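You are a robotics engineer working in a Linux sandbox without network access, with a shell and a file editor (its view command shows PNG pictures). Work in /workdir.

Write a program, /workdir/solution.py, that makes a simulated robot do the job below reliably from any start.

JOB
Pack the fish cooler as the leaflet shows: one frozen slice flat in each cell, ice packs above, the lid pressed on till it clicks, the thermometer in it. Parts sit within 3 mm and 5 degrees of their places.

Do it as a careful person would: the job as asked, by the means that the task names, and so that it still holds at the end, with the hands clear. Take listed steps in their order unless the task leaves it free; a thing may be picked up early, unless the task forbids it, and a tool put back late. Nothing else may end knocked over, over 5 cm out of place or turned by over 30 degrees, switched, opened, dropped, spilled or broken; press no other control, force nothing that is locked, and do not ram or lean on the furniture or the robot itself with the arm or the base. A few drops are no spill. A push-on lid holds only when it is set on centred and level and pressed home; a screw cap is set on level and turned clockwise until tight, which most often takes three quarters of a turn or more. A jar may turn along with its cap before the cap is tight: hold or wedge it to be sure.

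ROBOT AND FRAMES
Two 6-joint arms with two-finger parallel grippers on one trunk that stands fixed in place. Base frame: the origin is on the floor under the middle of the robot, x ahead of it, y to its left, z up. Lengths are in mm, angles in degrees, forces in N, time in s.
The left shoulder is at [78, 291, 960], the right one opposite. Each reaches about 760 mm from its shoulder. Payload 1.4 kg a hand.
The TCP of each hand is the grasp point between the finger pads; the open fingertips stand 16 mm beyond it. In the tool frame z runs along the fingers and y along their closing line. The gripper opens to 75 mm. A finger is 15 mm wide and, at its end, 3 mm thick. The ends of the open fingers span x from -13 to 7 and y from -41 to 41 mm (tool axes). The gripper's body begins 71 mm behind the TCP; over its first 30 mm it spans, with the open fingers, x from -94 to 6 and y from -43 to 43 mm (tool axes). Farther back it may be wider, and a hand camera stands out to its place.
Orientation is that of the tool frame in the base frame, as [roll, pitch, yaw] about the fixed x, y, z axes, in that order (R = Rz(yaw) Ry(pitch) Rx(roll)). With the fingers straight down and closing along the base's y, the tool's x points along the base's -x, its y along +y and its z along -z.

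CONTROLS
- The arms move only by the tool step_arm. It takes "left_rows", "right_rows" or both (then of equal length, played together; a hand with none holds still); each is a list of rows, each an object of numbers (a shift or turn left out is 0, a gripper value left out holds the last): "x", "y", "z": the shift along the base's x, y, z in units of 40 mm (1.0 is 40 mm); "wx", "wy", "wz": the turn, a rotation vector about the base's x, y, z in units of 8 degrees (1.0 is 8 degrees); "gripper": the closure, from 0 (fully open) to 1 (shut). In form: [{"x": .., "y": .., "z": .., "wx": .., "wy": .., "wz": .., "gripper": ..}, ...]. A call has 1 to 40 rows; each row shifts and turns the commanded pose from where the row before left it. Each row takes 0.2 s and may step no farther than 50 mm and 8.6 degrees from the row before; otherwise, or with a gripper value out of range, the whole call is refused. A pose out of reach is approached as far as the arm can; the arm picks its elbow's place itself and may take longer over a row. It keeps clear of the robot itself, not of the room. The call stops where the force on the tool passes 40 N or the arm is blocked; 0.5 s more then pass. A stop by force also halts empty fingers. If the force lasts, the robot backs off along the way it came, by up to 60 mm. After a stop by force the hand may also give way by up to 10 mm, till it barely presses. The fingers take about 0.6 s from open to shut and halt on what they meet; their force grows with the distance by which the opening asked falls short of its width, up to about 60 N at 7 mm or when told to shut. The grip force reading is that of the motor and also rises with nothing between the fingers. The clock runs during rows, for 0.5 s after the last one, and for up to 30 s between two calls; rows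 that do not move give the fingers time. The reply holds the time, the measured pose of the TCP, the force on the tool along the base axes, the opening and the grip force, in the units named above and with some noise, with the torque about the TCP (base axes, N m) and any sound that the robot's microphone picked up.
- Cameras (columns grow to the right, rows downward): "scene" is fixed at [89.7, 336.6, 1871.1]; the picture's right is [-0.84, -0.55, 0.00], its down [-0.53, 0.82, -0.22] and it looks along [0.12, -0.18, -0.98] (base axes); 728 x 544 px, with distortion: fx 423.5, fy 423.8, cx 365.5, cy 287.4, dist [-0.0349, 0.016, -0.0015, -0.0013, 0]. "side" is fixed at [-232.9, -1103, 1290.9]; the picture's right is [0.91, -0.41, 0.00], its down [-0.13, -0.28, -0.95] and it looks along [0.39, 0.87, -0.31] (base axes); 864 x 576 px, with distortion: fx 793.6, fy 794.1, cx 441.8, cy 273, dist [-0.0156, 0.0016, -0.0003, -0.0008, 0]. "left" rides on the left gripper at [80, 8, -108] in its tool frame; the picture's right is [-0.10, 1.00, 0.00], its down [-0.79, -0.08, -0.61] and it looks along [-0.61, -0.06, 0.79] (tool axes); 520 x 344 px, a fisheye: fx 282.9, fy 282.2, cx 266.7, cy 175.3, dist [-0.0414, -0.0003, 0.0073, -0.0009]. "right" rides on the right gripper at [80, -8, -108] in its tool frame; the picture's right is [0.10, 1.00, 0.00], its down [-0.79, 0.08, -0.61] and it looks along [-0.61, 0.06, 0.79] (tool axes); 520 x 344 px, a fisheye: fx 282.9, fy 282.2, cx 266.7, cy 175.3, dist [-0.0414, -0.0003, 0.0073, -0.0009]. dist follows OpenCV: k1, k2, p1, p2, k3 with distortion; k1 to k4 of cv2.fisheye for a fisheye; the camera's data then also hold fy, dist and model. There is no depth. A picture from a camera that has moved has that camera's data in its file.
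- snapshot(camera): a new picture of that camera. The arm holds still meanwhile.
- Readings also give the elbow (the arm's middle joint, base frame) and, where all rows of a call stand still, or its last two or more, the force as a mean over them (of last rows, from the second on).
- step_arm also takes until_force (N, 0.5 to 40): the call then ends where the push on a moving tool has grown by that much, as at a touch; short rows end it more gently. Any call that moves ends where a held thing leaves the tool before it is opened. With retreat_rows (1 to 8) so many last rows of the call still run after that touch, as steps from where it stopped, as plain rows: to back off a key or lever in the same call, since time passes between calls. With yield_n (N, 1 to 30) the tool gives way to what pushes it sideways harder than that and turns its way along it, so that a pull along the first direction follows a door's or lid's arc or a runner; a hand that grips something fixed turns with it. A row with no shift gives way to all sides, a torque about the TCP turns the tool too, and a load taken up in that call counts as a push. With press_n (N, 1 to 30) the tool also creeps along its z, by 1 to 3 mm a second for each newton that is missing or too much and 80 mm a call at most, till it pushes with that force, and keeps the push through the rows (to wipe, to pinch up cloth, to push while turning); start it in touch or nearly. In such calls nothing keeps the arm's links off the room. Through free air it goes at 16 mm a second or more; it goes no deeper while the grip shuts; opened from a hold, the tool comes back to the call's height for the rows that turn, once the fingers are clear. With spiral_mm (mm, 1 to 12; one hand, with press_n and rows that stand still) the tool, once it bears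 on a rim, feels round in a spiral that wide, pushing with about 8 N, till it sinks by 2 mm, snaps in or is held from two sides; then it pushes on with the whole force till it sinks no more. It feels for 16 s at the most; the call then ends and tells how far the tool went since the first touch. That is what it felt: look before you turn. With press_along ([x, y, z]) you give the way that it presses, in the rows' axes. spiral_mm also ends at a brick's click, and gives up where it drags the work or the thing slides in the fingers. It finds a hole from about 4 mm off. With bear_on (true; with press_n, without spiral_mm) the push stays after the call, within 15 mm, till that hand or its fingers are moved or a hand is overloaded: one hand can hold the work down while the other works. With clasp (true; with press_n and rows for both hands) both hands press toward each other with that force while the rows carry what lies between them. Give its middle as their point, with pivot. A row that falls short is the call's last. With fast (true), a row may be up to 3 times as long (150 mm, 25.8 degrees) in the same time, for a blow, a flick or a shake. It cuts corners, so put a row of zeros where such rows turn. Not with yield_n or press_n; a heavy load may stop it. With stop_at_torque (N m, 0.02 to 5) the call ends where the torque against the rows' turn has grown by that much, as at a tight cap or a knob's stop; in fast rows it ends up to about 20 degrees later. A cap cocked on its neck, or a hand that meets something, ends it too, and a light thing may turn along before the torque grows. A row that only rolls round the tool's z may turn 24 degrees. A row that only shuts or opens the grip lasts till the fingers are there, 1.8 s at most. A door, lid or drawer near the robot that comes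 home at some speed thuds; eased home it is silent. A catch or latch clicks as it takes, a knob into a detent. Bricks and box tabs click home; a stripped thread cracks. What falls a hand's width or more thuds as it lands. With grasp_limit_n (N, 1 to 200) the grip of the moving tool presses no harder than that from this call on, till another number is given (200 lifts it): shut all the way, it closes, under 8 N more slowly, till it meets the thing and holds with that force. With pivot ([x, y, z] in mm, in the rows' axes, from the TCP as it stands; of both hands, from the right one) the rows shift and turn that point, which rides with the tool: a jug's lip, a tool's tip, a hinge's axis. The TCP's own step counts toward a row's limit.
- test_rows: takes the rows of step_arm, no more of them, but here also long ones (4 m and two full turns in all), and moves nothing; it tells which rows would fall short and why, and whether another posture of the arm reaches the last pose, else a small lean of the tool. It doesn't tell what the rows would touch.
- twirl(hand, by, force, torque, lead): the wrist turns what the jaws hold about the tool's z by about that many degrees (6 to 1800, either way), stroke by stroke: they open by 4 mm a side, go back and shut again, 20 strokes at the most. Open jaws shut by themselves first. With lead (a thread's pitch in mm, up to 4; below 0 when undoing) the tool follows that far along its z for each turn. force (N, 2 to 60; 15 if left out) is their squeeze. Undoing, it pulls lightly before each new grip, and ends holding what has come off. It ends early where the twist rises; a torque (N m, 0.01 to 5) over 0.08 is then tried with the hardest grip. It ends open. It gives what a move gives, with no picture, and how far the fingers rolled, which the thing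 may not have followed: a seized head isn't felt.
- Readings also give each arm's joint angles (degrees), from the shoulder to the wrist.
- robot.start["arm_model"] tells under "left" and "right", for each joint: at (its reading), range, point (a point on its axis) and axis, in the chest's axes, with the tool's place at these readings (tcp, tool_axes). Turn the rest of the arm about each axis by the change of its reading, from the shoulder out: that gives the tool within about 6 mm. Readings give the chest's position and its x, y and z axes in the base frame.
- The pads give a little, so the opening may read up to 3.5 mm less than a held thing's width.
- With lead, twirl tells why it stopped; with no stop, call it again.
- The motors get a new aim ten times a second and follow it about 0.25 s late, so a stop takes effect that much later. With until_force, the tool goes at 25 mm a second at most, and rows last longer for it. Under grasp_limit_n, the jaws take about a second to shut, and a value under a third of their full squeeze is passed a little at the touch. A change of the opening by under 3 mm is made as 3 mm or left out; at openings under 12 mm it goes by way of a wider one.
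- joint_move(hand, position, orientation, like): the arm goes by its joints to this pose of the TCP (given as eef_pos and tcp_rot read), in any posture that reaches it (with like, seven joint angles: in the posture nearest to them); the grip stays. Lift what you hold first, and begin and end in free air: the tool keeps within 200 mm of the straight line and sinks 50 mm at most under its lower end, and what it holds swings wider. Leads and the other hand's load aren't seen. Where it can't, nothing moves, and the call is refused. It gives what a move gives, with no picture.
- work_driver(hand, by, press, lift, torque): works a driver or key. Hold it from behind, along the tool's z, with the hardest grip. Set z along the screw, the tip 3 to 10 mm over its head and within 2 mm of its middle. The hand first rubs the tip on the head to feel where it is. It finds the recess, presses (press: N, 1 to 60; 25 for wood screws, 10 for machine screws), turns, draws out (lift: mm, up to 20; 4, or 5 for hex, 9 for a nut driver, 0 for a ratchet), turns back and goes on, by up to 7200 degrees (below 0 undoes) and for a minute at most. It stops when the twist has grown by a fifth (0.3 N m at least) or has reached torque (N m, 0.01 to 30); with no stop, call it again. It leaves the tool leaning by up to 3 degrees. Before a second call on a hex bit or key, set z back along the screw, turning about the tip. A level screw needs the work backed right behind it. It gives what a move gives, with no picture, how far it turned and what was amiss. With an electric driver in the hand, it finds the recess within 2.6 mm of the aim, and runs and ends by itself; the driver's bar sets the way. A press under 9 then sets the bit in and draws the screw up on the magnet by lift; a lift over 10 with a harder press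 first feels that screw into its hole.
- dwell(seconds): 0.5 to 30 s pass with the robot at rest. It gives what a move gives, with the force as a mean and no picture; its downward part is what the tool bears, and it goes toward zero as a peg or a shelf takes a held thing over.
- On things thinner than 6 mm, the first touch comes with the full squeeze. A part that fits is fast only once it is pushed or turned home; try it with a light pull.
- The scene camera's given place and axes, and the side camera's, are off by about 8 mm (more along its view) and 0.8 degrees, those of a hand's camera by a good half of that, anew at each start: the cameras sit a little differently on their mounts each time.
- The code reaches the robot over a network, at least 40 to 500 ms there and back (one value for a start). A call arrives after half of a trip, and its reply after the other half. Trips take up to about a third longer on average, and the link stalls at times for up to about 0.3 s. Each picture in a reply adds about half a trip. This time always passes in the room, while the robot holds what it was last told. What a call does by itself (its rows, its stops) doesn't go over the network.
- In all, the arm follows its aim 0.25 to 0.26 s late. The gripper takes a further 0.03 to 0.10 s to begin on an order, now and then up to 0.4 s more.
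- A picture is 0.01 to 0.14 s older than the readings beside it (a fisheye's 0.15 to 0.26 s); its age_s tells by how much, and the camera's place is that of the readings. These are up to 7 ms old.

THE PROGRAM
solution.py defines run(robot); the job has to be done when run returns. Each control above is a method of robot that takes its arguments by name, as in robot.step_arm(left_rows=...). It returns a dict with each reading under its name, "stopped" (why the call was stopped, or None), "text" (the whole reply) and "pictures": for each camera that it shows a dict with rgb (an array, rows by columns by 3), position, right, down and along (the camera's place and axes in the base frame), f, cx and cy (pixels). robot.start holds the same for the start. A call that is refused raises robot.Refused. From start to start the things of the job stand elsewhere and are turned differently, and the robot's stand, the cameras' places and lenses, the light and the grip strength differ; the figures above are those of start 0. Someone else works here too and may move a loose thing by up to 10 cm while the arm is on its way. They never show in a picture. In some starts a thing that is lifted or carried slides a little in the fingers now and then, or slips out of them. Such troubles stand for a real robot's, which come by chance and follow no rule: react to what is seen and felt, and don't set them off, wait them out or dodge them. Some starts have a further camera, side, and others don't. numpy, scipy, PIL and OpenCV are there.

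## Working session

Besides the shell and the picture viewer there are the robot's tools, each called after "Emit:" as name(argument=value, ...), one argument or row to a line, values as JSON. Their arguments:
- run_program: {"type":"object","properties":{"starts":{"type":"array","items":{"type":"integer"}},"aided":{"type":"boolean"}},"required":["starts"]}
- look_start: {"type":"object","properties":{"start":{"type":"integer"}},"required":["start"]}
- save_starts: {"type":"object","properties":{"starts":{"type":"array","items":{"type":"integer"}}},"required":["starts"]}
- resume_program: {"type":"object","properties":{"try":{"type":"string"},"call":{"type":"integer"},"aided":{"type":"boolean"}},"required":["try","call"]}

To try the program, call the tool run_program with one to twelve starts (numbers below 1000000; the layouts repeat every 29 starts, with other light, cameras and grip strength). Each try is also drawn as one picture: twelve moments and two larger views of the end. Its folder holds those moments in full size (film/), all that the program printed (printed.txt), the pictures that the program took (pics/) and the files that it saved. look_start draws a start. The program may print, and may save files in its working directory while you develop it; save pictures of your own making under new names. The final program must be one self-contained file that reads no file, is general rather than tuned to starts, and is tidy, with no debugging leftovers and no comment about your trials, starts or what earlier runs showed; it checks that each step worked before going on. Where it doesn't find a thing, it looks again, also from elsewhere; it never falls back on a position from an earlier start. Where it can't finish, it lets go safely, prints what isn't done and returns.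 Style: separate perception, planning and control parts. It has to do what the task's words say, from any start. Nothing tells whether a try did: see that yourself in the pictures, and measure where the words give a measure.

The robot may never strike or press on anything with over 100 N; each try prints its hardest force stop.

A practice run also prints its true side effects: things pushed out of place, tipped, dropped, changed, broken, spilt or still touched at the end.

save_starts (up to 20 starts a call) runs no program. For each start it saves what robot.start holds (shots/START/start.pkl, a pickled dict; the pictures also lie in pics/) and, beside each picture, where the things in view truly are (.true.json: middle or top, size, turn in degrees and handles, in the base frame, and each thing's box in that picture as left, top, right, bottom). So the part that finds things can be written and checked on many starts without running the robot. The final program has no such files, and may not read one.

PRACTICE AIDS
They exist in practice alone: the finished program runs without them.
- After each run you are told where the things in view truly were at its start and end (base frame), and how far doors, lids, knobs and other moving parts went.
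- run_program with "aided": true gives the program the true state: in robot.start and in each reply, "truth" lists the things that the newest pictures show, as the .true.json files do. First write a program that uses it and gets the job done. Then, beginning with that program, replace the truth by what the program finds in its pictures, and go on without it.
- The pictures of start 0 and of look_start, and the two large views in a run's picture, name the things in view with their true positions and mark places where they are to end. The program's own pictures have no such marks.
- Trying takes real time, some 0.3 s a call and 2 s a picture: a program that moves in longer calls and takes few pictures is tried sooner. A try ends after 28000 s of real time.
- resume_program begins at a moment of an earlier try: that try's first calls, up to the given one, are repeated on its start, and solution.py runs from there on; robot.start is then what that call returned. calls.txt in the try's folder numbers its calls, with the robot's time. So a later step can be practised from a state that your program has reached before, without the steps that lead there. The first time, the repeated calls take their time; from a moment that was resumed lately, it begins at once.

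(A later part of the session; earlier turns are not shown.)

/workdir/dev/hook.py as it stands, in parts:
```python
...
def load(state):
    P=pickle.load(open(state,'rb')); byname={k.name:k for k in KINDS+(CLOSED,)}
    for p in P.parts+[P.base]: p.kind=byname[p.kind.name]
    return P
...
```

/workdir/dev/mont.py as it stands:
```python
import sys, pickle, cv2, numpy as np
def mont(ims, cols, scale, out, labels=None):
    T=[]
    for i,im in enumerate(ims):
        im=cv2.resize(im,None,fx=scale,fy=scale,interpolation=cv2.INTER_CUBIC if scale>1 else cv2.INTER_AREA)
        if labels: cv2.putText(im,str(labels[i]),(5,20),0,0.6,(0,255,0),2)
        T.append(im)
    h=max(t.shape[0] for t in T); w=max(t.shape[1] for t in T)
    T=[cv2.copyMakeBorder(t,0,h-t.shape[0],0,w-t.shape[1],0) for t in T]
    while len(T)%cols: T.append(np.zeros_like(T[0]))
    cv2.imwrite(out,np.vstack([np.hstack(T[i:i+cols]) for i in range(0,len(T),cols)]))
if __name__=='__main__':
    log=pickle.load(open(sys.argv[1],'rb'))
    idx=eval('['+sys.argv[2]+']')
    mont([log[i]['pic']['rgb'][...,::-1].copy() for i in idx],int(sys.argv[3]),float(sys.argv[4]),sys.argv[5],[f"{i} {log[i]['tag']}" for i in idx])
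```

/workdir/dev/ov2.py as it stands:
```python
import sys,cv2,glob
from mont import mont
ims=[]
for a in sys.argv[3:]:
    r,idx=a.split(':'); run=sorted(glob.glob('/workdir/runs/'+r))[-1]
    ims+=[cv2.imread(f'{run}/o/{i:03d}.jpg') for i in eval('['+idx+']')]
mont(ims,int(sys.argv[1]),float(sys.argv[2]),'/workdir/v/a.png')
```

Emit:
run_program(
  starts=[62,65,66,68,69,70,72,73],
  aided=true,
)

```text
start 62: the program ran to its end; ended at 1145 s after 895 calls; force stops 0; side effects: none; picture: runs/025_start62/film.png
truly, at the start (base frame, mm): blue cooler base middle [441.0, 169.0, 771.0], turned -82.0 degrees; long divider middle [311.0, 492.0, 756.0], turned -90.0 degrees; cross divider middle [271.0, 537.0, 765.0], turned -90.0 degrees; cross divider middle [231.0, 537.0, 765.0], turned -90.0 degrees; frozen fish slice middle [246.0, -47.0, 753.0], turned -81.0 degrees; frozen fish slice middle [248.0, -139.0, 753.0], turned -95.0 degrees; frozen fish slice middle [250.0, -231.0, 753.0], turned -86.0 degrees; frozen fish slice middle [329.0, -45.0, 753.0], turned -98.0 degrees; frozen fish slice middle [331.0, -137.0, 753.0], turned -84.0 degrees; frozen fish slice middle [334.0, -229.0, 753.0], turned 87.0 degrees; ice pack middle [460.0, -42.0, 754.0], turned -89.0 degrees; ice pack middle [462.0, -134.0, 754.0], turned -89.0 degrees; ice pack middle [464.0, -226.0, 754.0], turned -89.0 degrees; round thermometer middle [252.0, 402.0, 761.0], turned -90.0 degrees; white cooler lid middle [439.0, 493.0, 762.0], turned -90.0 degrees; left fish tray middle [371.0, 492.0, 752.0], turned -90.0 degrees
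truly, at the end (base frame, mm): blue cooler base middle [441.0, 171.0, 771.0], turned -82.0 degrees; long divider middle [441.0, 171.0, 764.0], turned 98.0 degrees; cross divider middle [436.0, 210.0, 773.0], turned -172.0 degrees; cross divider middle [448.0, 133.0, 773.0], turned -172.0 degrees; frozen fish slice middle [403.0, 165.0, 761.0], turned -82.0 degrees; frozen fish slice middle [392.0, 240.0, 761.0], turned -82.0 degrees; frozen fish slice middle [468.0, 251.0, 761.0], turned -82.0 degrees; frozen fish slice middle [490.0, 99.0, 761.0], turned -82.0 degrees; frozen fish slice middle [478.0, 175.0, 761.0], turned -82.0 degrees; frozen fish slice middle [415.0, 89.0, 761.0], turned 98.0 degrees; ice pack middle [443.0, 172.0, 786.0], turned -82.0 degrees; ice pack middle [432.0, 248.0, 786.0], turned -81.0 degrees; ice pack middle [452.0, 95.0, 786.0], turned -82.0 degrees; round thermometer middle [442.0, 172.0, 813.0], turned -83.0 degrees; white cooler lid middle [441.0, 171.0, 816.0], turned -82.0 degrees; left fish tray middle [372.0, 492.0, 752.0], turned -90.0 degrees
Setback: the slice is not under the hand.
Setback: the slice is not under the hand.
Setback: the slice is not under the hand.
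Setback: the slice does not lie as expected.
Setback: the ice pack does not lie as expected.
LEFT []

start 65: the program ran to its end; ended at 213 s after 144 calls; force stops 0; side effects: cool lid is still touched; picture: runs/025_start65/film.png
truly, at the start (base frame, mm): blue cooler base middle [466.0, 123.0, 771.0], turned -80.0 degrees; long divider middle [377.0, 430.0, 756.0], turned -90.0 degrees; cross divider middle [338.0, 475.0, 765.0], turned -90.0 degrees; cross divider middle [298.0, 475.0, 765.0], turned -90.0 degrees; frozen fish slice middle [307.0, -93.0, 753.0], turned -85.0 degrees; frozen fish slice middle [289.0, -189.0, 753.0], turned 178.0 degrees; frozen fish slice middle [298.0, -277.0, 753.0], turned -90.0 degrees; frozen fish slice middle [390.0, -97.0, 753.0], turned -102.0 degrees; frozen fish slice middle [386.0, -189.0, 753.0], turned -88.0 degrees; frozen fish slice middle [382.0, -280.0, 753.0], turned 83.0 degrees; ice pack middle [520.0, -103.0, 754.0], turned -93.0 degrees; ice pack middle [516.0, -195.0, 754.0], turned -93.0 degrees; ice pack middle [511.0, -287.0, 754.0], turned -93.0 degrees; round thermometer middle [317.0, 340.0, 761.0], turned -90.0 degrees; white cooler lid middle [505.0, 429.0, 762.0], turned -90.0 degrees; right fish tray middle [429.0, -191.0, 745.0], turned -93.0 degrees
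truly, at the end (base frame, mm): blue cooler base middle [466.0, 123.0, 771.0], turned -80.0 degrees; long divider middle [377.0, 430.0, 756.0], turned -90.0 degrees; cross divider middle [338.0, 475.0, 765.0], turned -90.0 degrees; cross divider middle [298.0, 475.0, 765.0], turned -90.0 degrees; frozen fish slice middle [307.0, -93.0, 753.0], turned -85.0 degrees; frozen fish slice middle [289.0, -189.0, 753.0], turned 178.0 degrees; frozen fish slice middle [298.0, -277.0, 753.0], turned -90.0 degrees; frozen fish slice middle [390.0, -97.0, 753.0], turned -102.0 degrees; frozen fish slice middle [386.0, -189.0, 753.0], turned -88.0 degrees; frozen fish slice middle [382.0, -280.0, 753.0], turned 83.0 degrees; ice pack middle [520.0, -103.0, 754.0], turned -93.0 degrees; ice pack middle [516.0, -195.0, 754.0], turned -93.0 degrees; ice pack middle [511.0, -287.0, 754.0], turned -93.0 degrees; round thermometer middle [317.0, 340.0, 761.0], turned -90.0 degrees; white cooler lid middle [477.0, 437.0, 763.0], turned -90.0 degrees; left fish tray middle [437.0, 429.0, 752.0], turned -90.0 degrees
Setback: the fingers do not come down beside the long divider.
Setback: the fingers do not come down beside the long divider.
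Setback: the fingers do not come down beside the long divider.
Setback: the fingers do not come down beside the long divider.
Setback: the fingers do not come down beside the long divider.
Setback: the fingers do not come down beside the long divider.
Setback: the fingers do not come down beside the long divider.
ABORTED after too many setbacks

start 66: the program ran to its end; ended at 1354 s after 875 calls; force stops 0; side effects: none; picture: runs/025_start66/film.png
truly, at the start (base frame, mm): blue cooler base middle [476.0, 219.0, 771.0], turned -81.0 degrees; long divider middle [366.0, 534.0, 756.0], turned -88.0 degrees; cross divider middle [324.0, 578.0, 765.0], turned -88.0 degrees; cross divider middle [284.0, 576.0, 765.0], turned -88.0 degrees; frozen fish slice middle [295.0, 12.0, 753.0], turned -83.0 degrees; frozen fish slice middle [293.0, -80.0, 753.0], turned -97.0 degrees; frozen fish slice middle [287.0, -189.0, 753.0], turned 31.0 degrees; frozen fish slice middle [378.0, 11.0, 753.0], turned -100.0 degrees; frozen fish slice middle [377.0, -81.0, 753.0], turned -86.0 degrees; frozen fish slice middle [374.0, -157.0, 753.0], turned -90.0 degrees; ice pack middle [508.0, 9.0, 754.0], turned -91.0 degrees; ice pack middle [507.0, -83.0, 754.0], turned -91.0 degrees; ice pack middle [506.0, -175.0, 754.0], turned -91.0 degrees; round thermometer middle [309.0, 442.0, 761.0], turned -88.0 degrees; white cooler lid middle [494.0, 539.0, 762.0], turned -88.0 degrees; left fish tray middle [426.0, 536.0, 752.0], turned -88.0 degrees
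truly, at the end (base frame, mm): blue cooler base middle [476.0, 221.0, 771.0], turned -81.0 degrees; long divider middle [476.0, 221.0, 764.0], turned 99.0 degrees; cross divider middle [481.0, 184.0, 773.0], turned -171.0 degrees; cross divider middle [470.0, 259.0, 773.0], turned -171.0 degrees; frozen fish slice middle [438.0, 217.0, 761.0], turned -82.0 degrees; frozen fish slice middle [427.0, 291.0, 761.0], turned -81.0 degrees; frozen fish slice middle [512.0, 228.0, 761.0], turned 98.0 degrees; frozen fish slice middle [450.0, 139.0, 761.0], turned -82.0 degrees; frozen fish slice middle [525.0, 152.0, 761.0], turned -82.0 degrees; frozen fish slice middle [502.0, 303.0, 761.0], turned -81.0 degrees; ice pack middle [489.0, 147.0, 786.0], turned -82.0 degrees; ice pack middle [475.0, 222.0, 786.0], turned -81.0 degrees; ice pack middle [465.0, 298.0, 786.0], turned -81.0 degrees; round thermometer middle [476.0, 222.0, 813.0], turned -80.0 degrees; white cooler lid middle [476.0, 221.0, 816.0], turned -81.0 degrees; left fish tray middle [425.0, 536.0, 752.0], turned -88.0 degrees
Setback: the lid is not under the hand.
Setback: the lid does not lie as expected.
LEFT []

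start 68: the program ran to its end; ended at 1301 s after 842 calls; force stops 0; side effects: none; picture: runs/025_start68/film.png
truly, at the start (base frame, mm): blue cooler base middle [415.0, 180.0, 771.0], turned -90.0 degrees; long divider middle [325.0, 478.0, 756.0], turned -91.0 degrees; cross divider middle [286.0, 524.0, 765.0], turned -91.0 degrees; cross divider middle [246.0, 525.0, 765.0], turned -91.0 degrees; frozen fish slice middle [250.0, -20.0, 753.0], turned -81.0 degrees; frozen fish slice middle [252.0, -112.0, 753.0], turned -95.0 degrees; frozen fish slice middle [253.0, -204.0, 753.0], turned -86.0 degrees; frozen fish slice middle [333.0, -19.0, 753.0], turned -98.0 degrees; frozen fish slice middle [335.0, -111.0, 753.0], turned -84.0 degrees; frozen fish slice middle [337.0, -203.0, 753.0], turned 87.0 degrees; ice pack middle [464.0, -17.0, 754.0], turned -89.0 degrees; ice pack middle [465.0, -109.0, 754.0], turned -89.0 degrees; ice pack middle [466.0, -201.0, 754.0], turned -89.0 degrees; round thermometer middle [264.0, 389.0, 761.0], turned -91.0 degrees; white cooler lid middle [453.0, 477.0, 762.0], turned -91.0 degrees; right fish tray middle [378.0, -110.0, 745.0], turned -89.0 degrees
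truly, at the end (base frame, mm): blue cooler base middle [415.0, 178.0, 771.0], turned -90.0 degrees; long divider middle [416.0, 179.0, 764.0], turned 90.0 degrees; cross divider middle [416.0, 217.0, 773.0], turned 180.0 degrees; cross divider middle [415.0, 139.0, 773.0], turned 180.0 degrees; frozen fish slice middle [378.0, 102.0, 761.0], turned -90.0 degrees; frozen fish slice middle [376.0, 179.0, 761.0], turned -90.0 degrees; frozen fish slice middle [378.0, 254.0, 761.0], turned -90.0 degrees; frozen fish slice middle [452.0, 180.0, 761.0], turned -90.0 degrees; frozen fish slice middle [454.0, 254.0, 761.0], turned -90.0 degrees; frozen fish slice middle [454.0, 103.0, 761.0], turned 90.0 degrees; ice pack middle [417.0, 178.0, 786.0], turned -90.0 degrees; ice pack middle [417.0, 254.0, 786.0], turned -90.0 degrees; ice pack middle [415.0, 102.0, 786.0], turned -90.0 degrees; round thermometer middle [416.0, 178.0, 813.0], turned -90.0 degrees; white cooler lid middle [415.0, 178.0, 816.0], turned -90.0 degrees; left fish tray middle [386.0, 477.0, 752.0], turned -91.0 degrees
Setback: the fingers closed to 0.0 mm on the slice.
Setback: the ice pack is not under the hand.
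Setback: the ice pack does not lie as expected.
LEFT []

start 69: the program ran to its end; ended at 275 s after 142 calls; force stops 0; side effects: none; picture: runs/025_start69/film.png
truly, at the start (base frame, mm): blue cooler base middle [470.0, 226.0, 771.0], turned -92.0 degrees; long divider middle [370.0, 529.0, 756.0], turned -91.0 degrees; cross divider middle [331.0, 575.0, 765.0], turned -91.0 degrees; cross divider middle [291.0, 575.0, 765.0], turned -91.0 degrees; frozen fish slice middle [310.0, 21.0, 753.0], turned -83.0 degrees; frozen fish slice middle [308.0, -71.0, 753.0], turned -97.0 degrees; frozen fish slice middle [306.0, -163.0, 753.0], turned -88.0 degrees; frozen fish slice middle [393.0, 19.0, 753.0], turned -100.0 degrees; frozen fish slice middle [391.0, -73.0, 753.0], turned -86.0 degrees; frozen fish slice middle [390.0, -164.0, 753.0], turned 85.0 degrees; ice pack middle [523.0, 17.0, 754.0], turned -91.0 degrees; ice pack middle [521.0, -75.0, 754.0], turned -91.0 degrees; ice pack middle [520.0, -167.0, 754.0], turned -91.0 degrees; round thermometer middle [309.0, 440.0, 761.0], turned -91.0 degrees; white cooler lid middle [498.0, 527.0, 762.0], turned -91.0 degrees; left fish tray middle [430.0, 528.0, 752.0], turned -91.0 degrees
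truly, at the end (base frame, mm): blue cooler base middle [470.0, 227.0, 771.0], turned -92.0 degrees; long divider middle [470.0, 227.0, 764.0], turned -93.0 degrees; cross divider middle [331.0, 575.0, 765.0], turned -91.0 degrees; cross divider middle [291.0, 575.0, 765.0], turned -91.0 degrees; frozen fish slice middle [310.0, 21.0, 753.0], turned -83.0 degrees; frozen fish slice middle [308.0, -71.0, 753.0], turned -97.0 degrees; frozen fish slice middle [306.0, -163.0, 753.0], turned -88.0 degrees; frozen fish slice middle [393.0, 19.0, 753.0], turned -100.0 degrees; frozen fish slice middle [391.0, -73.0, 753.0], turned -86.0 degrees; frozen fish slice middle [390.0, -164.0, 753.0], turned 85.0 degrees; ice pack middle [523.0, 17.0, 754.0], turned -91.0 degrees; ice pack middle [521.0, -75.0, 754.0], turned -91.0 degrees; ice pack middle [520.0, -167.0, 754.0], turned -91.0 degrees; round thermometer middle [309.0, 440.0, 761.0], turned -91.0 degrees; white cooler lid middle [498.0, 527.0, 762.0], turned -91.0 degrees; left fish tray middle [430.0, 528.0, 752.0], turned -91.0 degrees
Setback: the cross divider is not where it was.
Setback: the cross divider is not where it was.
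Setback: the cross divider is not where it was.
Setback: the cross divider is not where it was.
Setback: the cross divider is not where it was.
Setback: the cross divider does not lie as expected.
Setback: the cross divider is not where it was.
ABORTED after too many setbacks

start 70: the program ran to its end; ended at 515 s after 296 calls; force stops 0; side effects: none; picture: runs/025_start70/film.png
truly, at the start (base frame, mm): blue cooler base middle [456.0, 222.0, 771.0], turned -87.0 degrees; long divider middle [361.0, 537.0, 756.0], turned -91.0 degrees; cross divider middle [322.0, 583.0, 765.0], turned -91.0 degrees; cross divider middle [282.0, 584.0, 765.0], turned -91.0 degrees; frozen fish slice middle [314.0, 3.0, 753.0], turned -83.0 degrees; frozen fish slice middle [312.0, -88.0, 753.0], turned -97.0 degrees; frozen fish slice middle [310.0, -180.0, 753.0], turned -88.0 degrees; frozen fish slice middle [397.0, 2.0, 753.0], turned -100.0 degrees; frozen fish slice middle [395.0, -90.0, 753.0], turned -86.0 degrees; frozen fish slice middle [410.0, -197.0, 753.0], turned 177.0 degrees; ice pack middle [528.0, -1.0, 754.0], turned -91.0 degrees; ice pack middle [526.0, -93.0, 754.0], turned -91.0 degrees; ice pack middle [524.0, -185.0, 754.0], turned -91.0 degrees; round thermometer middle [299.0, 448.0, 761.0], turned -91.0 degrees; white cooler lid middle [489.0, 535.0, 762.0], turned -91.0 degrees; left fish tray middle [421.0, 536.0, 752.0], turned -91.0 degrees
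truly, at the end (base frame, mm): blue cooler base middle [456.0, 222.0, 771.0], turned -87.0 degrees; long divider middle [456.0, 223.0, 764.0], turned -87.0 degrees; cross divider middle [459.0, 184.0, 773.0], turned -177.0 degrees; cross divider middle [259.0, 601.0, 753.0], turned -89.0 degrees; frozen fish slice middle [314.0, 3.0, 753.0], turned -83.0 degrees; frozen fish slice middle [312.0, -88.0, 753.0], turned -97.0 degrees; frozen fish slice middle [310.0, -180.0, 753.0], turned -88.0 degrees; frozen fish slice middle [397.0, 2.0, 753.0], turned -100.0 degrees; frozen fish slice middle [395.0, -90.0, 753.0], turned -86.0 degrees; frozen fish slice middle [410.0, -197.0, 753.0], turned 177.0 degrees; ice pack middle [528.0, -1.0, 754.0], turned -91.0 degrees; ice pack middle [526.0, -93.0, 754.0], turned -91.0 degrees; ice pack middle [524.0, -185.0, 754.0], turned -91.0 degrees; round thermometer middle [299.0, 449.0, 761.0], turned -91.0 degrees; white cooler lid middle [488.0, 535.0, 762.0], turned -91.0 degrees; left fish tray middle [420.0, 536.0, 752.0], turned -91.0 degrees
Setback: the cross divider is not under the hand.
Setback: the cross divider is not where it was.
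Setback: the cross divider does not go down into its place.
Setback: the cross divider is not where it was.
Setback: the cross divider is not where it was.
Setback: there is no cross divider within reach.
ABORTED after too many setbacks

start 72: the program ran to its end; ended at 1194 s after 862 calls; force stops 0; side effects: none; picture: runs/025_start72/film.png
truly, at the start (base frame, mm): blue cooler base middle [458.0, 107.0, 771.0], turned -91.0 degrees; long divider middle [382.0, 430.0, 756.0], turned -90.0 degrees; cross divider middle [342.0, 475.0, 765.0], turned -90.0 degrees; cross divider middle [302.0, 475.0, 765.0], turned -90.0 degrees; frozen fish slice middle [302.0, -96.0, 753.0], turned -81.0 degrees; frozen fish slice middle [303.0, -188.0, 753.0], turned -95.0 degrees; frozen fish slice middle [305.0, -280.0, 753.0], turned -86.0 degrees; frozen fish slice middle [385.0, -95.0, 753.0], turned -98.0 degrees; frozen fish slice middle [386.0, -187.0, 753.0], turned -84.0 degrees; frozen fish slice middle [389.0, -278.0, 753.0], turned 87.0 degrees; ice pack middle [515.0, -92.0, 754.0], turned -89.0 degrees; ice pack middle [517.0, -184.0, 754.0], turned -89.0 degrees; ice pack middle [519.0, -276.0, 754.0], turned -89.0 degrees; round thermometer middle [322.0, 340.0, 761.0], turned -90.0 degrees; white cooler lid middle [510.0, 430.0, 762.0], turned -90.0 degrees; right fish tray middle [430.0, -185.0, 745.0], turned -89.0 degrees
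truly, at the end (base frame, mm): blue cooler base middle [460.0, 105.0, 771.0], turned -92.0 degrees; long divider middle [460.0, 105.0, 764.0], turned 88.0 degrees; cross divider middle [459.0, 67.0, 773.0], turned 178.0 degrees; cross divider middle [462.0, 143.0, 773.0], turned 178.0 degrees; frozen fish slice middle [498.0, 104.0, 761.0], turned -93.0 degrees; frozen fish slice middle [423.0, 182.0, 761.0], turned -92.0 degrees; frozen fish slice middle [420.0, 29.0, 761.0], turned -92.0 degrees; frozen fish slice middle [499.0, 179.0, 761.0], turned -92.0 degrees; frozen fish slice middle [421.0, 106.0, 761.0], turned -92.0 degrees; frozen fish slice middle [494.0, 28.0, 761.0], turned 88.0 degrees; ice pack middle [463.0, 182.0, 786.0], turned -92.0 degrees; ice pack middle [460.0, 106.0, 786.0], turned -92.0 degrees; ice pack middle [457.0, 30.0, 786.0], turned -91.0 degrees; round thermometer middle [460.0, 105.0, 813.0], turned -93.0 degrees; white cooler lid middle [460.0, 105.0, 816.0], turned -92.0 degrees; left fish tray middle [442.0, 430.0, 752.0], turned -90.0 degrees
LEFT []

start 73: the program ran to its end; ended at 1452 s after 915 calls; force stops 0; side effects: none; picture: runs/025_start73/film.png
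truly, at the start (base frame, mm): blue cooler base middle [407.0, 136.0, 771.0], turned -87.0 degrees; long divider middle [327.0, 437.0, 756.0], turned -92.0 degrees; cross divider middle [288.0, 483.0, 765.0], turned -92.0 degrees; cross divider middle [248.0, 484.0, 765.0], turned -92.0 degrees; frozen fish slice middle [266.0, -78.0, 753.0], turned -82.0 degrees; frozen fish slice middle [266.0, -170.0, 753.0], turned -96.0 degrees; frozen fish slice middle [266.0, -262.0, 753.0], turned -87.0 degrees; frozen fish slice middle [349.0, -78.0, 753.0], turned -99.0 degrees; frozen fish slice middle [349.0, -170.0, 753.0], turned -85.0 degrees; frozen fish slice middle [349.0, -262.0, 753.0], turned 86.0 degrees; ice pack middle [479.0, -78.0, 754.0], turned -90.0 degrees; ice pack middle [479.0, -170.0, 754.0], turned -90.0 degrees; ice pack middle [479.0, -262.0, 754.0], turned -90.0 degrees; round thermometer middle [264.0, 349.0, 761.0], turned -92.0 degrees; white cooler lid middle [455.0, 433.0, 762.0], turned -92.0 degrees; right fish tray middle [392.0, -170.0, 745.0], turned -90.0 degrees
truly, at the end (base frame, mm): blue cooler base middle [407.0, 133.0, 771.0], turned -87.0 degrees; long divider middle [407.0, 133.0, 764.0], turned 93.0 degrees; cross divider middle [404.0, 172.0, 773.0], turned -177.0 degrees; cross divider middle [408.0, 94.0, 773.0], turned -177.0 degrees; frozen fish slice middle [366.0, 209.0, 761.0], turned -88.0 degrees; frozen fish slice middle [373.0, 55.0, 761.0], turned -87.0 degrees; frozen fish slice middle [440.0, 210.0, 761.0], turned -87.0 degrees; frozen fish slice middle [445.0, 135.0, 761.0], turned -88.0 degrees; frozen fish slice middle [448.0, 58.0, 761.0], turned -87.0 degrees; frozen fish slice middle [370.0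, 131.0, 761.0], turned 92.0 degrees; ice pack middle [479.0, -78.0, 754.0], turned -90.0 degrees; ice pack middle [479.0, -170.0, 754.0], turned -90.0 degrees; ice pack middle [479.0, -262.0, 754.0], turned -90.0 degrees; round thermometer middle [263.0, 349.0, 761.0], turned -92.0 degrees; white cooler lid middle [453.0, 434.0, 762.0], turned -92.0 degrees; right fish tray middle [392.0, -170.0, 745.0], turned -90.0 degrees
Setback: the right hand was stopped (stopped in row 4 (right hand): the held thing left the tool; the commanded pose is now the measured one).
Setback: the ice pack is not where it was.
Setback: the ice pack is not where it was.
Setback: the ice pack is not where it was.
Setback: the ice pack is not where it was.
Setback: the ice pack is not where it was.
Setback: the ice pack is not where it was.
ABORTED after too many setbacks
```

```bash
cd /workdir/runs; for s in 65 69; do echo == $s; awk -F'[[/]' '$2>=55' 025_start$s/log.txt | grep -vE "settle|STATE" | head -48 | cut -c1-200; grep PARTS 025_start$s/log.txt; done
```

```text
== 65
[57/120s]    lower 5 [-0.7 -0.3 -6.3  0.1  0.1 -0. ] lag 15.2 [-1.6, 1.0, 10.7]
[57/120s] SETBACK the fingers do not come down beside the long divider
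[58/123s] MOVE long divider left tilt 8 cost 2.9 (392.8 435.0 744.3 y89.9 l0.0) -> (0.0 0.0 12.0 y180.0 l0.0) seat 0
[58/123s]    grip 22 -> 21.8 0.1
[60/124s] PIC 23 left take_hold
[60/124s]    refit long divider m112/112/118 s0.1 (392.7 434.7 744.3 y89.6 l0.0) d[-0.3  0.1  0.  -0.  -0.  -0.2]
[63/126s] PIC 24 left take_hold
[63/126s]    refit long divider m82/90/118 s0.6 (392.7 435.7 744.5 y89.9 l0.0) d[ 1.   0.   0.2 -0.   0.   0.3]
[68/132s]    lower 4 [-0.1 -0.2 -6.9  0.1  0.1  0.1] lag 10.9 [-0.5, -0.7, 7.9]
[68/132s] SETBACK the fingers do not come down beside the long divider
[69/135s] MOVE long divider left tilt 0 cost 3.9 (392.7 435.7 744.5 y89.9 l0.0) -> (0.0 0.0 12.0 y180.0 l0.0) seat 0
[69/135s]    grip 22 -> 21.8 0.0
[71/136s] PIC 25 left take_hold
[71/136s]    refit long divider m88/92/118 s0.3 (392.0 435.2 744.6 y89.7 l0.0) d[-0.5  0.7  0.1 -0.  -0.  -0.2]
[74/138s] PIC 26 left take_hold
[74/138s]    refit long divider m78/80/118 s0.4 (392.6 435.2 744.7 y89.9 l0.0) d[ 0.  -0.6  0.1  0.   0.   0.2]
[80/145s]    lower 5 [-0.4 -0.3 -6.1  0.   0.2  0.1] lag 16.1 [-3.1, 0.2, 10.5]
[80/145s] SETBACK the fingers do not come down beside the long divider
[81/147s] MOVE long divider left tilt 16 cost 3.9 (392.6 435.2 744.7 y89.9 l0.0) -> (0.0 0.0 12.0 y180.0 l0.0) seat 0
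[81/147s]    grip 22 -> 21.8 0.1
[83/149s] PIC 27 left take_hold
[83/149s]    refit long divider m114/118/118 s0.3 (393.0 434.2 744.8 y89.6 l0.0) d[-1.  -0.3  0.1  0.  -0.  -0.3]
[87/152s] PIC 28 left take_hold
[87/152s]    refit long divider m105/112/118 s0.5 (393.0 435.2 744.9 y89.9 l0.0) d[ 1.  -0.   0.1  0.   0.   0.3]
[93/158s]    lower 5 [-0.9  0.2 -6.6 -0.   0.2  0.2] lag 16.4 [-4.0, -1.2, 11.1]
[93/158s] SETBACK the fingers do not come down beside the long divider
[94/161s] MOVE long divider left tilt 8 cost 4.9 (393.0 435.2 744.9 y89.9 l0.0) -> (0.0 0.0 12.0 y180.0 l0.0) seat 0
[94/161s]    grip 22 -> 21.8 0.1
[96/163s] PIC 29 left take_hold
[96/163s]    refit long divider m99/99/118 s0.4 (392.3 435.3 745.4 y89.8 l0.1) d[ 0.1  0.6  0.5 -0.  -0.1 -0.1]
[99/165s] PIC 30 left take_hold
[99/165s]    refit long divider m88/92/118 s0.2 (392.7 435.4 745.5 y89.9 l0.1) d[ 0.1 -0.4  0.1  0.   0.   0.1]
[106/172s]    lower 4 [-1.2  0.1 -6.1 -0.1 -0.   0. ] lag 10.8 [-0.9, -0.3, 7.8]
[106/172s] SETBACK the fingers do not come down beside the long divider
[107/175s] MOVE long divider left tilt 0 cost 5.9 (392.7 435.4 745.5 y89.9 l0.1) -> (0.0 0.0 12.0 y180.0 l0.0) seat 0
[107/175s]    grip 22 -> 21.8 0.2
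[109/176s] PIC 31 left take_hold
[109/176s]    refit long divider m101/101/118 s0.5 (391.7 435.1 746.0 y89.8 l0.2) d[-0.3  1.   0.5 -0.  -0.1 -0.2]
[112/179s] PIC 32 left take_hold
[112/179s]    refit long divider m75/80/118 s0.4 (392.6 435.4 746.1 y89.9 l0.2) d[ 0.3 -0.9  0.1  0.   0.   0.1]
[118/185s]    lower 5 [ 0.  -0.5 -4.7 -0.1 -0.   0. ] lag 13.9 [-4.1, -0.2, 9.5]
[118/185s] SETBACK the fingers do not come down beside the long divider
[119/188s] MOVE long divider left tilt 16 cost 5.9 (392.6 435.4 746.1 y89.9 l0.2) -> (0.0 0.0 12.0 y180.0 l0.0) seat 0
[119/188s]    grip 22 -> 21.8 0.1
[121/189s] PIC 33 left take_hold
[121/189s]    refit long divider m118/118/118 s0.5 (393.0 433.6 746.3 y89.6 l0.2) d[-1.8 -0.4  0.2  0.  -0.1 -0.3]
[123/191s] PIC 34 left take_hold
[123/191s]    refit long divider m87/98/118 s0.7 (392.7 435.2 746.6 y89.9 l0.2) d[ 1.5  0.2  0.3 -0.   0.   0.3]
[6/12s] PARTS bas[479 128 100] lid[518 434  90] lon[390 434  90] cro[350 479  90] cro[310 479  90] ice[ 536 -101  178] ice[ 532 -193  178] ice[ 528 -285   -2] sli[ 397 -279   -6] sli[ 313 -274    1] sli[ 303 -187   88] sli[322 -90   5] sli[ 401 -186    2] sli[405 -94 -11] the[329 344 160]
== 69
[58/137s]    lower 4 [ 0.4 -0.1  1.1 -0.1  0.1 -0.1] lag -0.5 [0.8, 0.2, 1.2]
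[60/140s]    grip 0 -> 2.2 36.7
[63/146s] PIC 23 left place
[63/146s]    load m19/24/118 s0.4 [0.  0.2 0.  0.  0.  0.2]
[63/146s]    refit base m163/163/182 s0.8 (472.5 229.8 739.6 y87.5 l0.2) d[-1.7  0.7 -0.4  0.2  0.2 -0.3]
[65/151s]    lower 1 [-0.8  0.4  0.9  0.2  0.3  0.1] lag 1.0 [0.5, 0.4, 0.7]
[66/151s] PIC 24 left place
[66/151s]    load m19/24/118 s0.2 [-0.   0.1 -0.  -0.  -0.   0. ]
[66/151s]    refit base m113/113/182 s0.9 (473.4 229.0 740.7 y87.5 l0.1) d[-0.7 -0.9  1.  -0.  -0.1 -0. ]
[71/158s]    lower 3 [0.3 0.1 1.1 0.1 0.  0.1] lag 2.5 [-1.1, 0.0, 0.5]
[72/158s] PIC 25 left place
[72/158s]    refit base m101/101/182 s0.7 (474.0 230.0 741.1 y87.5 l0.1) d[ 1.  -0.6  0.4 -0.  -0.1 -0. ]
[89/179s]    lower 11 [-0.1 -0.1  0.2  0.   0.4 -0. ] lag 6.1 [-1.3, -0.5, 2.8]
[90/180s]       p (471.8 175.2 773.6 y-92.7 l179.8) lag 13.6 [-2.1, 0.5, 7.0]
[91/181s]       p (471.9 175.0 773.1 y-92.7 l179.7) lag 21.1 [-4.0, -0.2, 11.7]
[92/182s]       p (472.1 175.0 772.7 y-92.8 l179.8) lag 28.7 [-4.2, 1.9, 13.3]
[92/182s]    PRESS 25 clicks 0 (471.8 175.2 774.1 y-92.7 l179.7) -> (472.1 175.0 772.7 y-92.8 l179.8)
[95/186s]    grip 13 -> 13.3 0.0
[97/190s]    grip 75 -> 75.0 0.1
[99/192s] PIC 26 left examine
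[99/192s]    refit base m151/151/182 s1.4 (473.1 231.0 740.4 y87.7 l0.5) d[ 1.   1.  -0.6  0.2  0.4  0.2]
[99/192s]    refit long divider m89/108/118 s1.1 (474.0 228.5 752.4 y87.4 l0.5) d[-2.5 -0.9 -0.1  0.   0.1 -0.2]
[99/192s]   SEAT long divider [0. 0.] [-2.5 -0.9 -0.1  0.   0.1 -0.2] truth [ 0.  0.  0. -1.]
[101/194s] PIC 27 left examine
[101/194s]    refit base m153/153/182 s1.0 (473.0 228.6 740.2 y87.5 l0.5) d[-2.4 -0.1 -0.3 -0.2  0.1 -0.1]
[101/194s]    refit long divider m83/110/118 s0.3 (473.1 229.0 752.2 y87.2 l0.5) d[ 0.3 -0.   0.  -0.  -0.  -0.3]
[101/194s]   SEAT long divider [0. 0.] [ 0.3 -0.   0.  -0.  -0.  -0.3] truth [ 0.  0.  0. -1.]
[101/194s] MOVE cross divider left tilt 0 cost 1.5 (334.2 573.3 744.0 y89.2 l0.0) -> (-38.5 0.0 12.0 y-90.0 l0.0) seat 0
[102/198s]    grip 22 -> 22.0 0.1
[104/202s] PIC 28 left take_hold
[104/202s]    refit cross divider m40/78/78 s1.3 NONE
[104/202s]    ends 4.0
[104/202s]    refit cross divider m41/78/78 s0.1 NONE
[104/202s]    refit cross divider m59/59/78 s0.6 (293.0 578.9 744.2 y89.4 l0.0) d[ 1.7  1.3  0.2 -0.   0.  -0.6]
[104/202s]    refit cross divider m17/62/78 s1.0 NONE
[104/202s] SETBACK the cross divider is not where it was
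[105/204s]    grip 75 -> 75.0 0.0
[107/207s] PIC 29 left look_round
[107/207s]    refit cross divider m73/80/80 s1.1 (294.4 581.4 742.6 y88.8 l0.1) d[-1.8  1.8 -1.4  0.1  0.  -1.2]
[107/207s]    refit cross divider m72/80/80 s0.9 (334.7 581.0 742.6 y88.5 l0.1) d[-0.2 -0.5 -1.4  0.1  0.  -1.5]
[107/207s]    refit cross divider m68/80/80 s0.7 (290.2 580.3 751.8 y88.8 l0.0) d[ 1.   2.  -0.2 -0.  -0.  -1.2]
[107/207s]    refit cross divider m68/80/80 s0.9 (329.2 580.0 751.8 y88.5 l0.0) d[ 2.7  1.1 -0.2 -0.  -0.  -1.5]
[107/207s] MOVE cross divider left tilt 8 cost 1.5 (334.7 581.0 742.6 y88.5 l0.1) -> (-38.5 0.0 12.0 y-90.0 l0.0) seat 0
[108/210s]    grip 22 -> 22.0 0.0
[110/213s] PIC 30 left take_hold
[110/213s]    refit cross divider m49/78/78 s0.6 NONE
[110/213s]    ends -6.0
[110/213s]    refit cross divider m49/78/78 s0.1 NONE
[6/16s] PARTS bas[473 229  88] lid[501 527  89] lon[374 527  89] cro[334 573  89] cro[295 578  89] ice[527  21  -1] ice[525 -70  -1] ice[ 524 -161   -1] sli[ 396 -159   -5] sli[396 -68   4] sli[314 -67  -7] sli[315  24   7] sli[ 313 -158    3] sli[398  23 -10] the[314 440  60]
```

```bash
cd /workdir/dev; python3 ov2.py 2 1.0 025_start65:23,24 025_start69:28,29
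```

```text
(no output)
```

View /workdir/v/a.png

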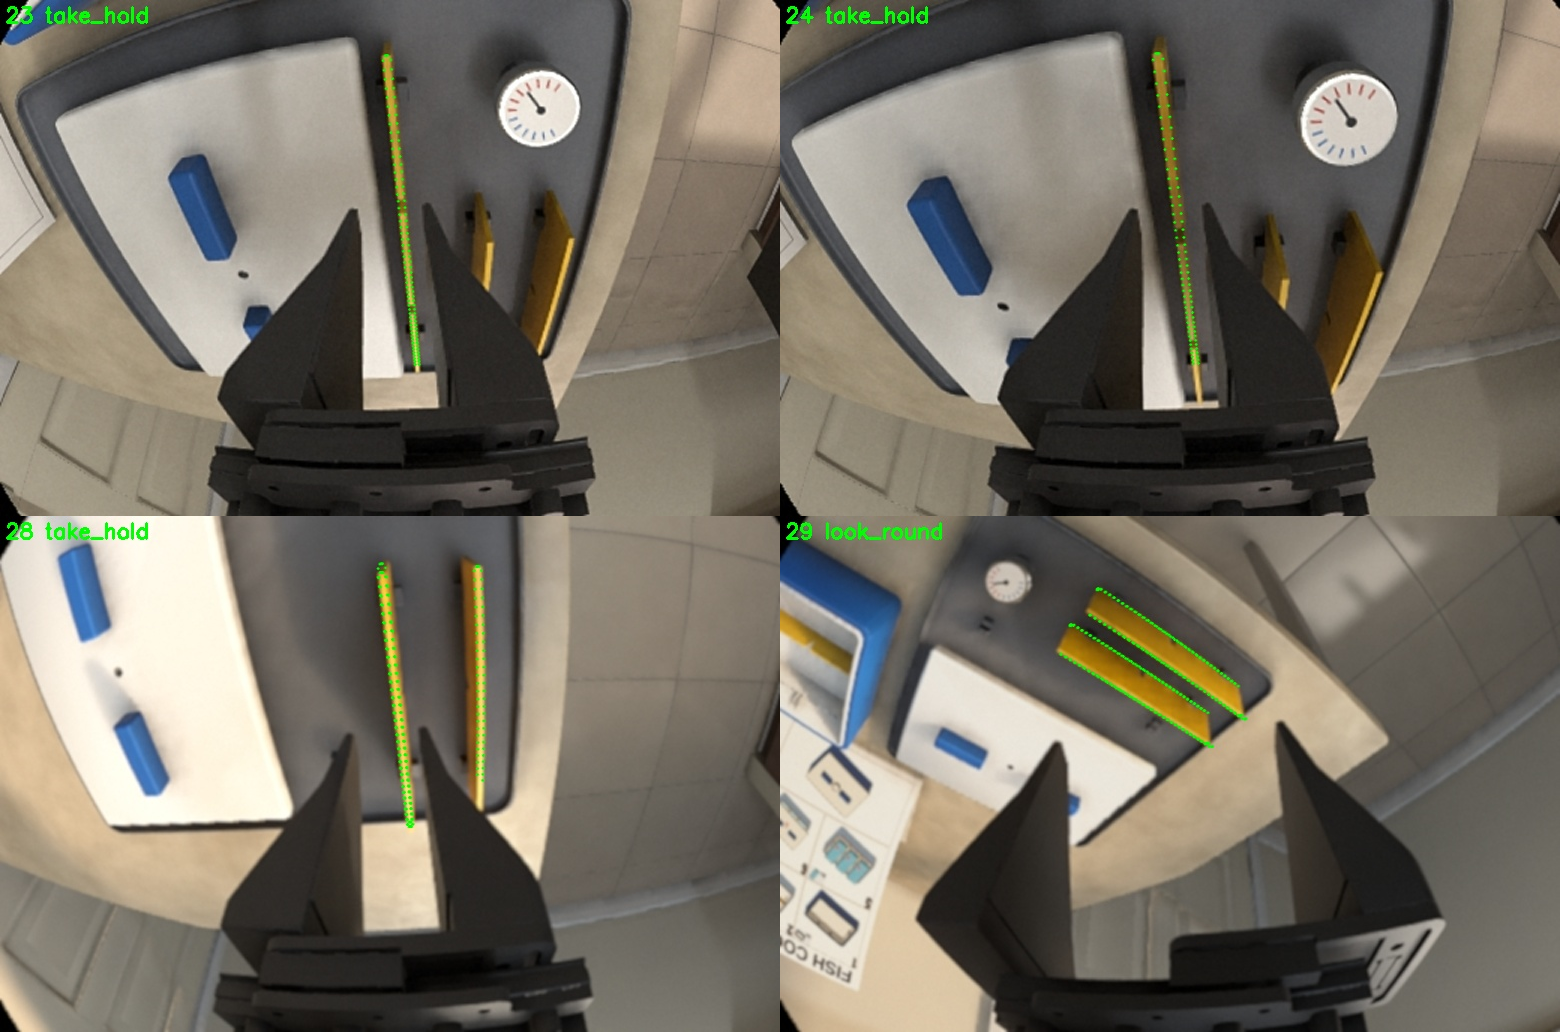

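```bash
cd /workdir/runs; awk -F'[[/]' '$2>=95 && $2<=215' 025_start70/log.txt | grep -vE "settle|STATE|grip [1-9]" | cut -c1-170
```

```text
[96/189s] PIC 27 left take_hold
[96/189s]    ends 4.5
[96/189s]    refit cross divider m75/78/78 s0.2 (271.6 597.5 744.4 y88.6 l0.0) d[ 7.6  3.2  0.4 -0.   0.   0. ]
[100/193s] PIC 28 left take_hold
[100/193s]    refit cross divider m42/78/78 s1.2 NONE
[100/193s] SETBACK the cross divider is not under the hand
[100/193s] MOVE cross divider left tilt 8 cost 1.5 (271.6 597.5 744.4 y88.6 l0.0) -> (-38.5 0.0 12.0 y-90.0 l0.0) seat 0
[102/196s] PIC 29 left take_hold
[102/196s]    refit cross divider m50/78/78 s0.6 NONE
[102/196s]    refit cross divider m46/78/78 s0.6 NONE
[102/196s]    refit cross divider m49/49/78 s1.5 (312.5 595.4 745.0 y88.3 l0.0) d[ 1.9 -4.9  0.6  0.   0.  -1.7]
[102/196s]    refit cross divider m16/38/78 s0.3 NONE
[102/196s] SETBACK the cross divider is not where it was
[105/200s] PIC 30 left look_round
[105/200s]    refit cross divider m68/80/80 s0.6 (272.4 599.5 743.7 y88.4 l0.0) d[ 0.   1.1 -0.3  0.   0.  -1.6]
[105/200s]    refit cross divider m68/80/80 s0.8 (312.6 598.4 743.3 y88.3 l0.0) d[-1.1  1.  -0.7  0.  -0.  -1.7]
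[105/200s]    refit cross divider m67/80/80 s0.9 (268.9 590.5 751.1 y88.4 l0.0) d[-3.   0.5 -0.9 -0.   0.   0.4]
[105/200s]    refit cross divider m67/80/80 s0.9 (307.4 596.0 751.8 y88.3 l0.1) d[ 2.5  0.2 -0.2 -0.1 -0.  -1.7]
[105/200s] MOVE cross divider left tilt 16 cost 2.5 (272.4 599.5 743.7 y88.4 l0.0) -> (-38.5 0.0 12.0 y-90.0 l0.0) seat 0
[108/206s] PIC 31 left take_hold
[108/206s]    refit cross divider m49/78/78 s0.6 NONE
[108/206s]    refit cross divider m52/78/78 s0.5 (271.9 597.3 744.6 y87.7 l0.1) d[-0.2  0.6  0.9 -0.  -0.1 -0.3]
[108/206s]    refit cross divider m17/38/78 s0.8 NONE
[108/206s]    ends -2.5
[108/206s]    refit cross divider m25/51/78 s1.0 NONE
[110/208s] PIC 32 left take_hold
[110/208s]    ends -11.5
[110/208s]    refit cross divider m51/74/78 s0.1 (269.5 587.1 744.6 y88.5 l0.1) d[-10.4   1.9   0.   -0.    0.    0.8]
[118/218s]    lower 4 [-0.4  0.7 -0.4  0.1 -0.2  0.1] lag 1.0 [0.5, -0.6, 0.9]
[120/222s]    grip 0 -> 2.2 35.5
[123/229s] PIC 33 left place
[123/229s]    load m12/20/78 s0.1 [-0. -0. -0.  0. -0.  0.]
[123/229s]    refit base m159/159/182 s1.0 (445.3 233.4 739.8 y92.6 l0.3) d[ 0.6 -0.6  0.1  0.3 -0.1 -0. ]
[126/233s]    lower 2 [-0.1 -0.7  1.5 -0.3 -0.2 -0.2] lag 0.1 [-2.5, 0.3, 0.2]
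[127/233s] PIC 34 left place
[127/233s]    load m12/20/78 s0.0 [ 0. -0. -0.  0.  0. -0.]
[127/233s]    refit base m135/135/182 s0.9 (445.9 235.0 739.8 y92.9 l0.3) d[ 1.6 -0.7  0.   0.1 -0.   0.3]
[146/256s]    lower 16 [  0.5  -0.3 -13.5  -0.   -0.1  -0. ] lag 20.6 [-5.5, 0.9, 11.8]
[147/257s]       p (426.9 196.0 806.4 y-177.0 l164.2) lag 28.2 [-5.5, 0.7, 15.6]
[147/257s]    PRESS 25 clicks 0 (426.6 196.2 806.8 y-177.0 l164.2) -> (426.9 196.0 806.4 y-177.0 l164.2)
[147/257s] SETBACK the cross divider does not go down into its place
[149/262s] PIC 35 left put_down
[149/262s]    load m0/20/78 s0.0 NONE
[149/262s] SETBACK the cross divider is not seen in the fingers
[159/274s]    lower 8 [ -1.9 -16.5  -8.2  -0.8   0.   -0.1] lag 32.1 [-0.8, -2.5, 20.9]
[163/280s] MOVE cross divider left tilt 0 cost 3.5 (269.5 587.1 744.6 y88.5 l0.1) -> (-38.5 0.0 12.0 y-90.0 l0.0) seat 0
[166/284s] PIC 36 left take_hold
[166/284s]    ends 18.25
[166/284s]    refit cross divider m33/78/78 s0.1 NONE
[166/284s]    refit cross divider m35/45/78 s1.0 (311.5 596.7 744.8 y88.5 l0.0) d[-0.2 -2.   0.2  0.   0.   2.5]
[166/284s]    refit cross divider m33/78/78 s1.0 NONE
[166/284s] SETBACK the cross divider is not where it was
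[169/288s] PIC 37 left look_round
[169/288s]    refit cross divider m67/80/80 s0.2 (313.1 597.5 743.8 y88.0 l0.0) d[ 0.4  0.5 -0.2 -0.  -0.  -0. ]
[169/288s]    refit cross divider m62/80/80 s0.5 (308.1 591.0 751.4 y87.9 l0.1) d[-0.2  1.4 -0.6 -0.1 -0.  -0.1]
[172/296s] PIC 38 scene overhead_views
[175/305s] PIC 39 scene overhead_views
[175/305s] MOVE cross divider left tilt 8 cost 3.5 (314.4 589.4 744.0 y88.7 l0.0) -> (-38.5 0.0 12.0 y-90.0 l0.0) seat 0
[178/313s] PIC 40 left take_hold
[178/313s]    ends 2.75
[178/313s]    refit cross divider m77/78/78 s0.3 (312.7 595.4 744.6 y88.4 l0.0) d[ 5.9  1.9  0.6 -0.  -0.  -0.4]
[181/316s] PIC 41 left take_hold
[181/316s]    refit cross divider m63/78/78 s1.2 (312.0 597.3 745.8 y88.5 l0.1) d[ 1.9  0.7  1.2 -0.  -0.1  0.2]
[187/323s]    lower 4 [-0.2  1.2 -0.1 -0.2  0.1  0.1] lag 1.2 [-2.7, -2.5, 2.0]
[190/328s]    grip 0 -> 2.2 34.3
[193/335s] PIC 42 left place
[193/335s]    load m20/22/78 s0.2 [-0.1 -0.  -0.   0.  -0.  -0.1]
[193/335s]    refit base m158/158/182 s0.4 (445.8 233.7 739.7 y92.7 l0.3) d[-1.3  0.2 -0.1  0.  -0.  -0.2]
[196/339s]    lower 2 [-1.6  0.6  0.7  0.1  0.3 -0.1] lag 2.2 [1.2, -0.9, 0.6]
[199/341s] PIC 43 left place
[199/341s]    load m22/22/78 s0.2 [ 0.  -0.1  0.   0.   0.  -0.1]
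[199/341s]    refit base m142/142/182 s0.7 (446.8 234.9 739.9 y92.9 l0.2) d[ 1.2 -1.   0.1 -0.1 -0.1  0.2]
```

```bash
cd /workdir/runs; grep -n "ice pack" 025_start73/log.txt | head -24 | cut -c1-170;  grep PARTS 025_start73/log.txt; grep -n "PIC" 025_start73/log.txt | tail -22 | head -8
```

```text
505:[712/1026s] STATE 712 ice pack
522:[734/1075s]    refit ice pack m48/102/102 s0.9 NONE
523:[734/1075s]    refit ice pack m21/102/102 s1.3 NONE
524:[734/1075s]    refit ice pack m42/102/102 s1.5 NONE
527:[736/1078s]    refit ice pack m69/69/102 s0.6 (478.5 -103.7 743.7 y0.3 l0.0) d[-1.5 -1.7 -0.3 -0.   0.   0.3]
528:[736/1078s]    refit ice pack m48/66/102 s1.0 (468.9 -107.0 759.6 y0.3 l0.0) d[-3.1  1.2 -0.4 -0.   0.  -1.7]
529:[736/1078s]    refit ice pack m46/63/102 s1.1 (459.2 -110.1 775.5 y0.3 l0.0) d[-2.8 -2.  -0.5 -0.   0.  -1.7]
530:[736/1078s]    refit ice pack m42/59/102 s1.1 (449.3 -113.5 791.7 y0.3 l0.0) d[-0.8 -3.4 -0.3 -0.   0.  -1.7]
531:[736/1078s]    refit ice pack m40/57/102 s1.3 (440.9 -116.3 805.6 y0.3 l0.0) d[-1.3 -4.2 -0.4 -0.   0.  -1.7]
532:[736/1078s] MOVE ice pack right tilt 15 cost 6.2 (459.2 -110.1 775.5 y0.3 l0.0) -> (-76.7 0.0 36.0 y-90.0 l0.0) seat 0
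535:[739/1083s]    refit ice pack m29/84/102 s0.2 NONE
536:[739/1083s]    refit ice pack m42/77/102 s1.4 NONE
537:[739/1083s]    refit ice pack m41/81/102 s1.3 NONE
538:[739/1083s] SETBACK the ice pack is not where it was
539:[739/1083s] STATE 739 ice pack
542:[742/1086s]    refit ice pack m100/100/102 s1.3 (479.7 -195.1 742.3 y0.4 l0.3) d[ 2.4 -1.  -1.7 -0.   0.3  0.4]
543:[742/1086s]    refit ice pack m95/102/102 s1.1 (478.8 -103.4 742.6 y0.7 l0.2) d[-0.5 -1.2 -1.4  0.   0.2 -1.3]
544:[742/1086s]    refit ice pack m60/102/102 s0.4 NONE
545:[742/1086s]    refit ice pack m66/102/102 s0.3 NONE
546:[742/1086s]    refit ice pack m60/101/102 s0.4 NONE
547:[742/1086s]    refit ice pack m50/102/102 s1.3 NONE
548:[742/1086s]    refit ice pack m49/95/102 s0.8 NONE
549:[742/1086s]    refit ice pack m48/101/102 s1.0 NONE
550:[742/1086s]    refit ice pack m32/87/102 s1.5 NONE
[6/14s] PARTS bas[407 114  93] lid[453 412  89] lon[324 417  89] cro[285 462  89] cro[245 460  89] ice[ 436 -147   91] sli[ 268 -195   -5] sli[ 351 -194    6] sli[ 267 -102    8] sli[ 352 -287  176] sli[ 268 -287    3] sli[ 350 -102   -8] the[262 326  70]
757:[864/1340s] PIC 157 scene overhead_views
759:[866/1344s] PIC 158 left look_round
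761:[868/1348s] PIC 159 left look_round
763:[870/1352s] PIC 160 left look_round
765:[872/1355s] PIC 161 left look_round
767:[874/1358s] PIC 162 left look_round
769:[876/1362s] PIC 163 left look_round
771:[879/1370s] PIC 164 right look_round
```

```bash
cd /workdir/dev; sed -n 505,545p ../runs/025_start73/log.txt | grep -E "PIC|MOVE"; python3 - <<'EOF'
import pickle,cv2,numpy as np
ims=[]
for r,n in (('025_start70',28),('025_start70',32),('025_start73',1),('025_start73',0)):
    p=pickle.load(open(f'../runs/{r}/raw/{n:03d}.pkl','rb'))['pic']['rgb'][...,::-1]
    ims.append(cv2.resize(p,(780,560),interpolation=cv2.INTER_CUBIC))
cv2.imwrite('/workdir/v/a.png',np.vstack([np.hstack(ims[:2]),np.hstack(ims[2:])]))
EOF
```

```text
[715/1034s] PIC 96 scene overhead_views
[718/1043s] PIC 97 scene overhead_views
[720/1047s] PIC 98 left look_round
[722/1050s] PIC 99 left look_round
[724/1055s] PIC 100 left look_round
[726/1058s] PIC 101 left look_round
[728/1062s] PIC 102 left look_round
[730/1065s] PIC 103 left look_round
[734/1075s] PIC 104 right look_round
[736/1078s] PIC 105 right look_round
[736/1078s] MOVE ice pack right tilt 15 cost 6.2 (459.2 -110.1 775.5 y0.3 l0.0) -> (-76.7 0.0 36.0 y-90.0 l0.0) seat 0
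[739/1083s] PIC 106 right take_hold
[742/1086s] PIC 107 right look_round
```

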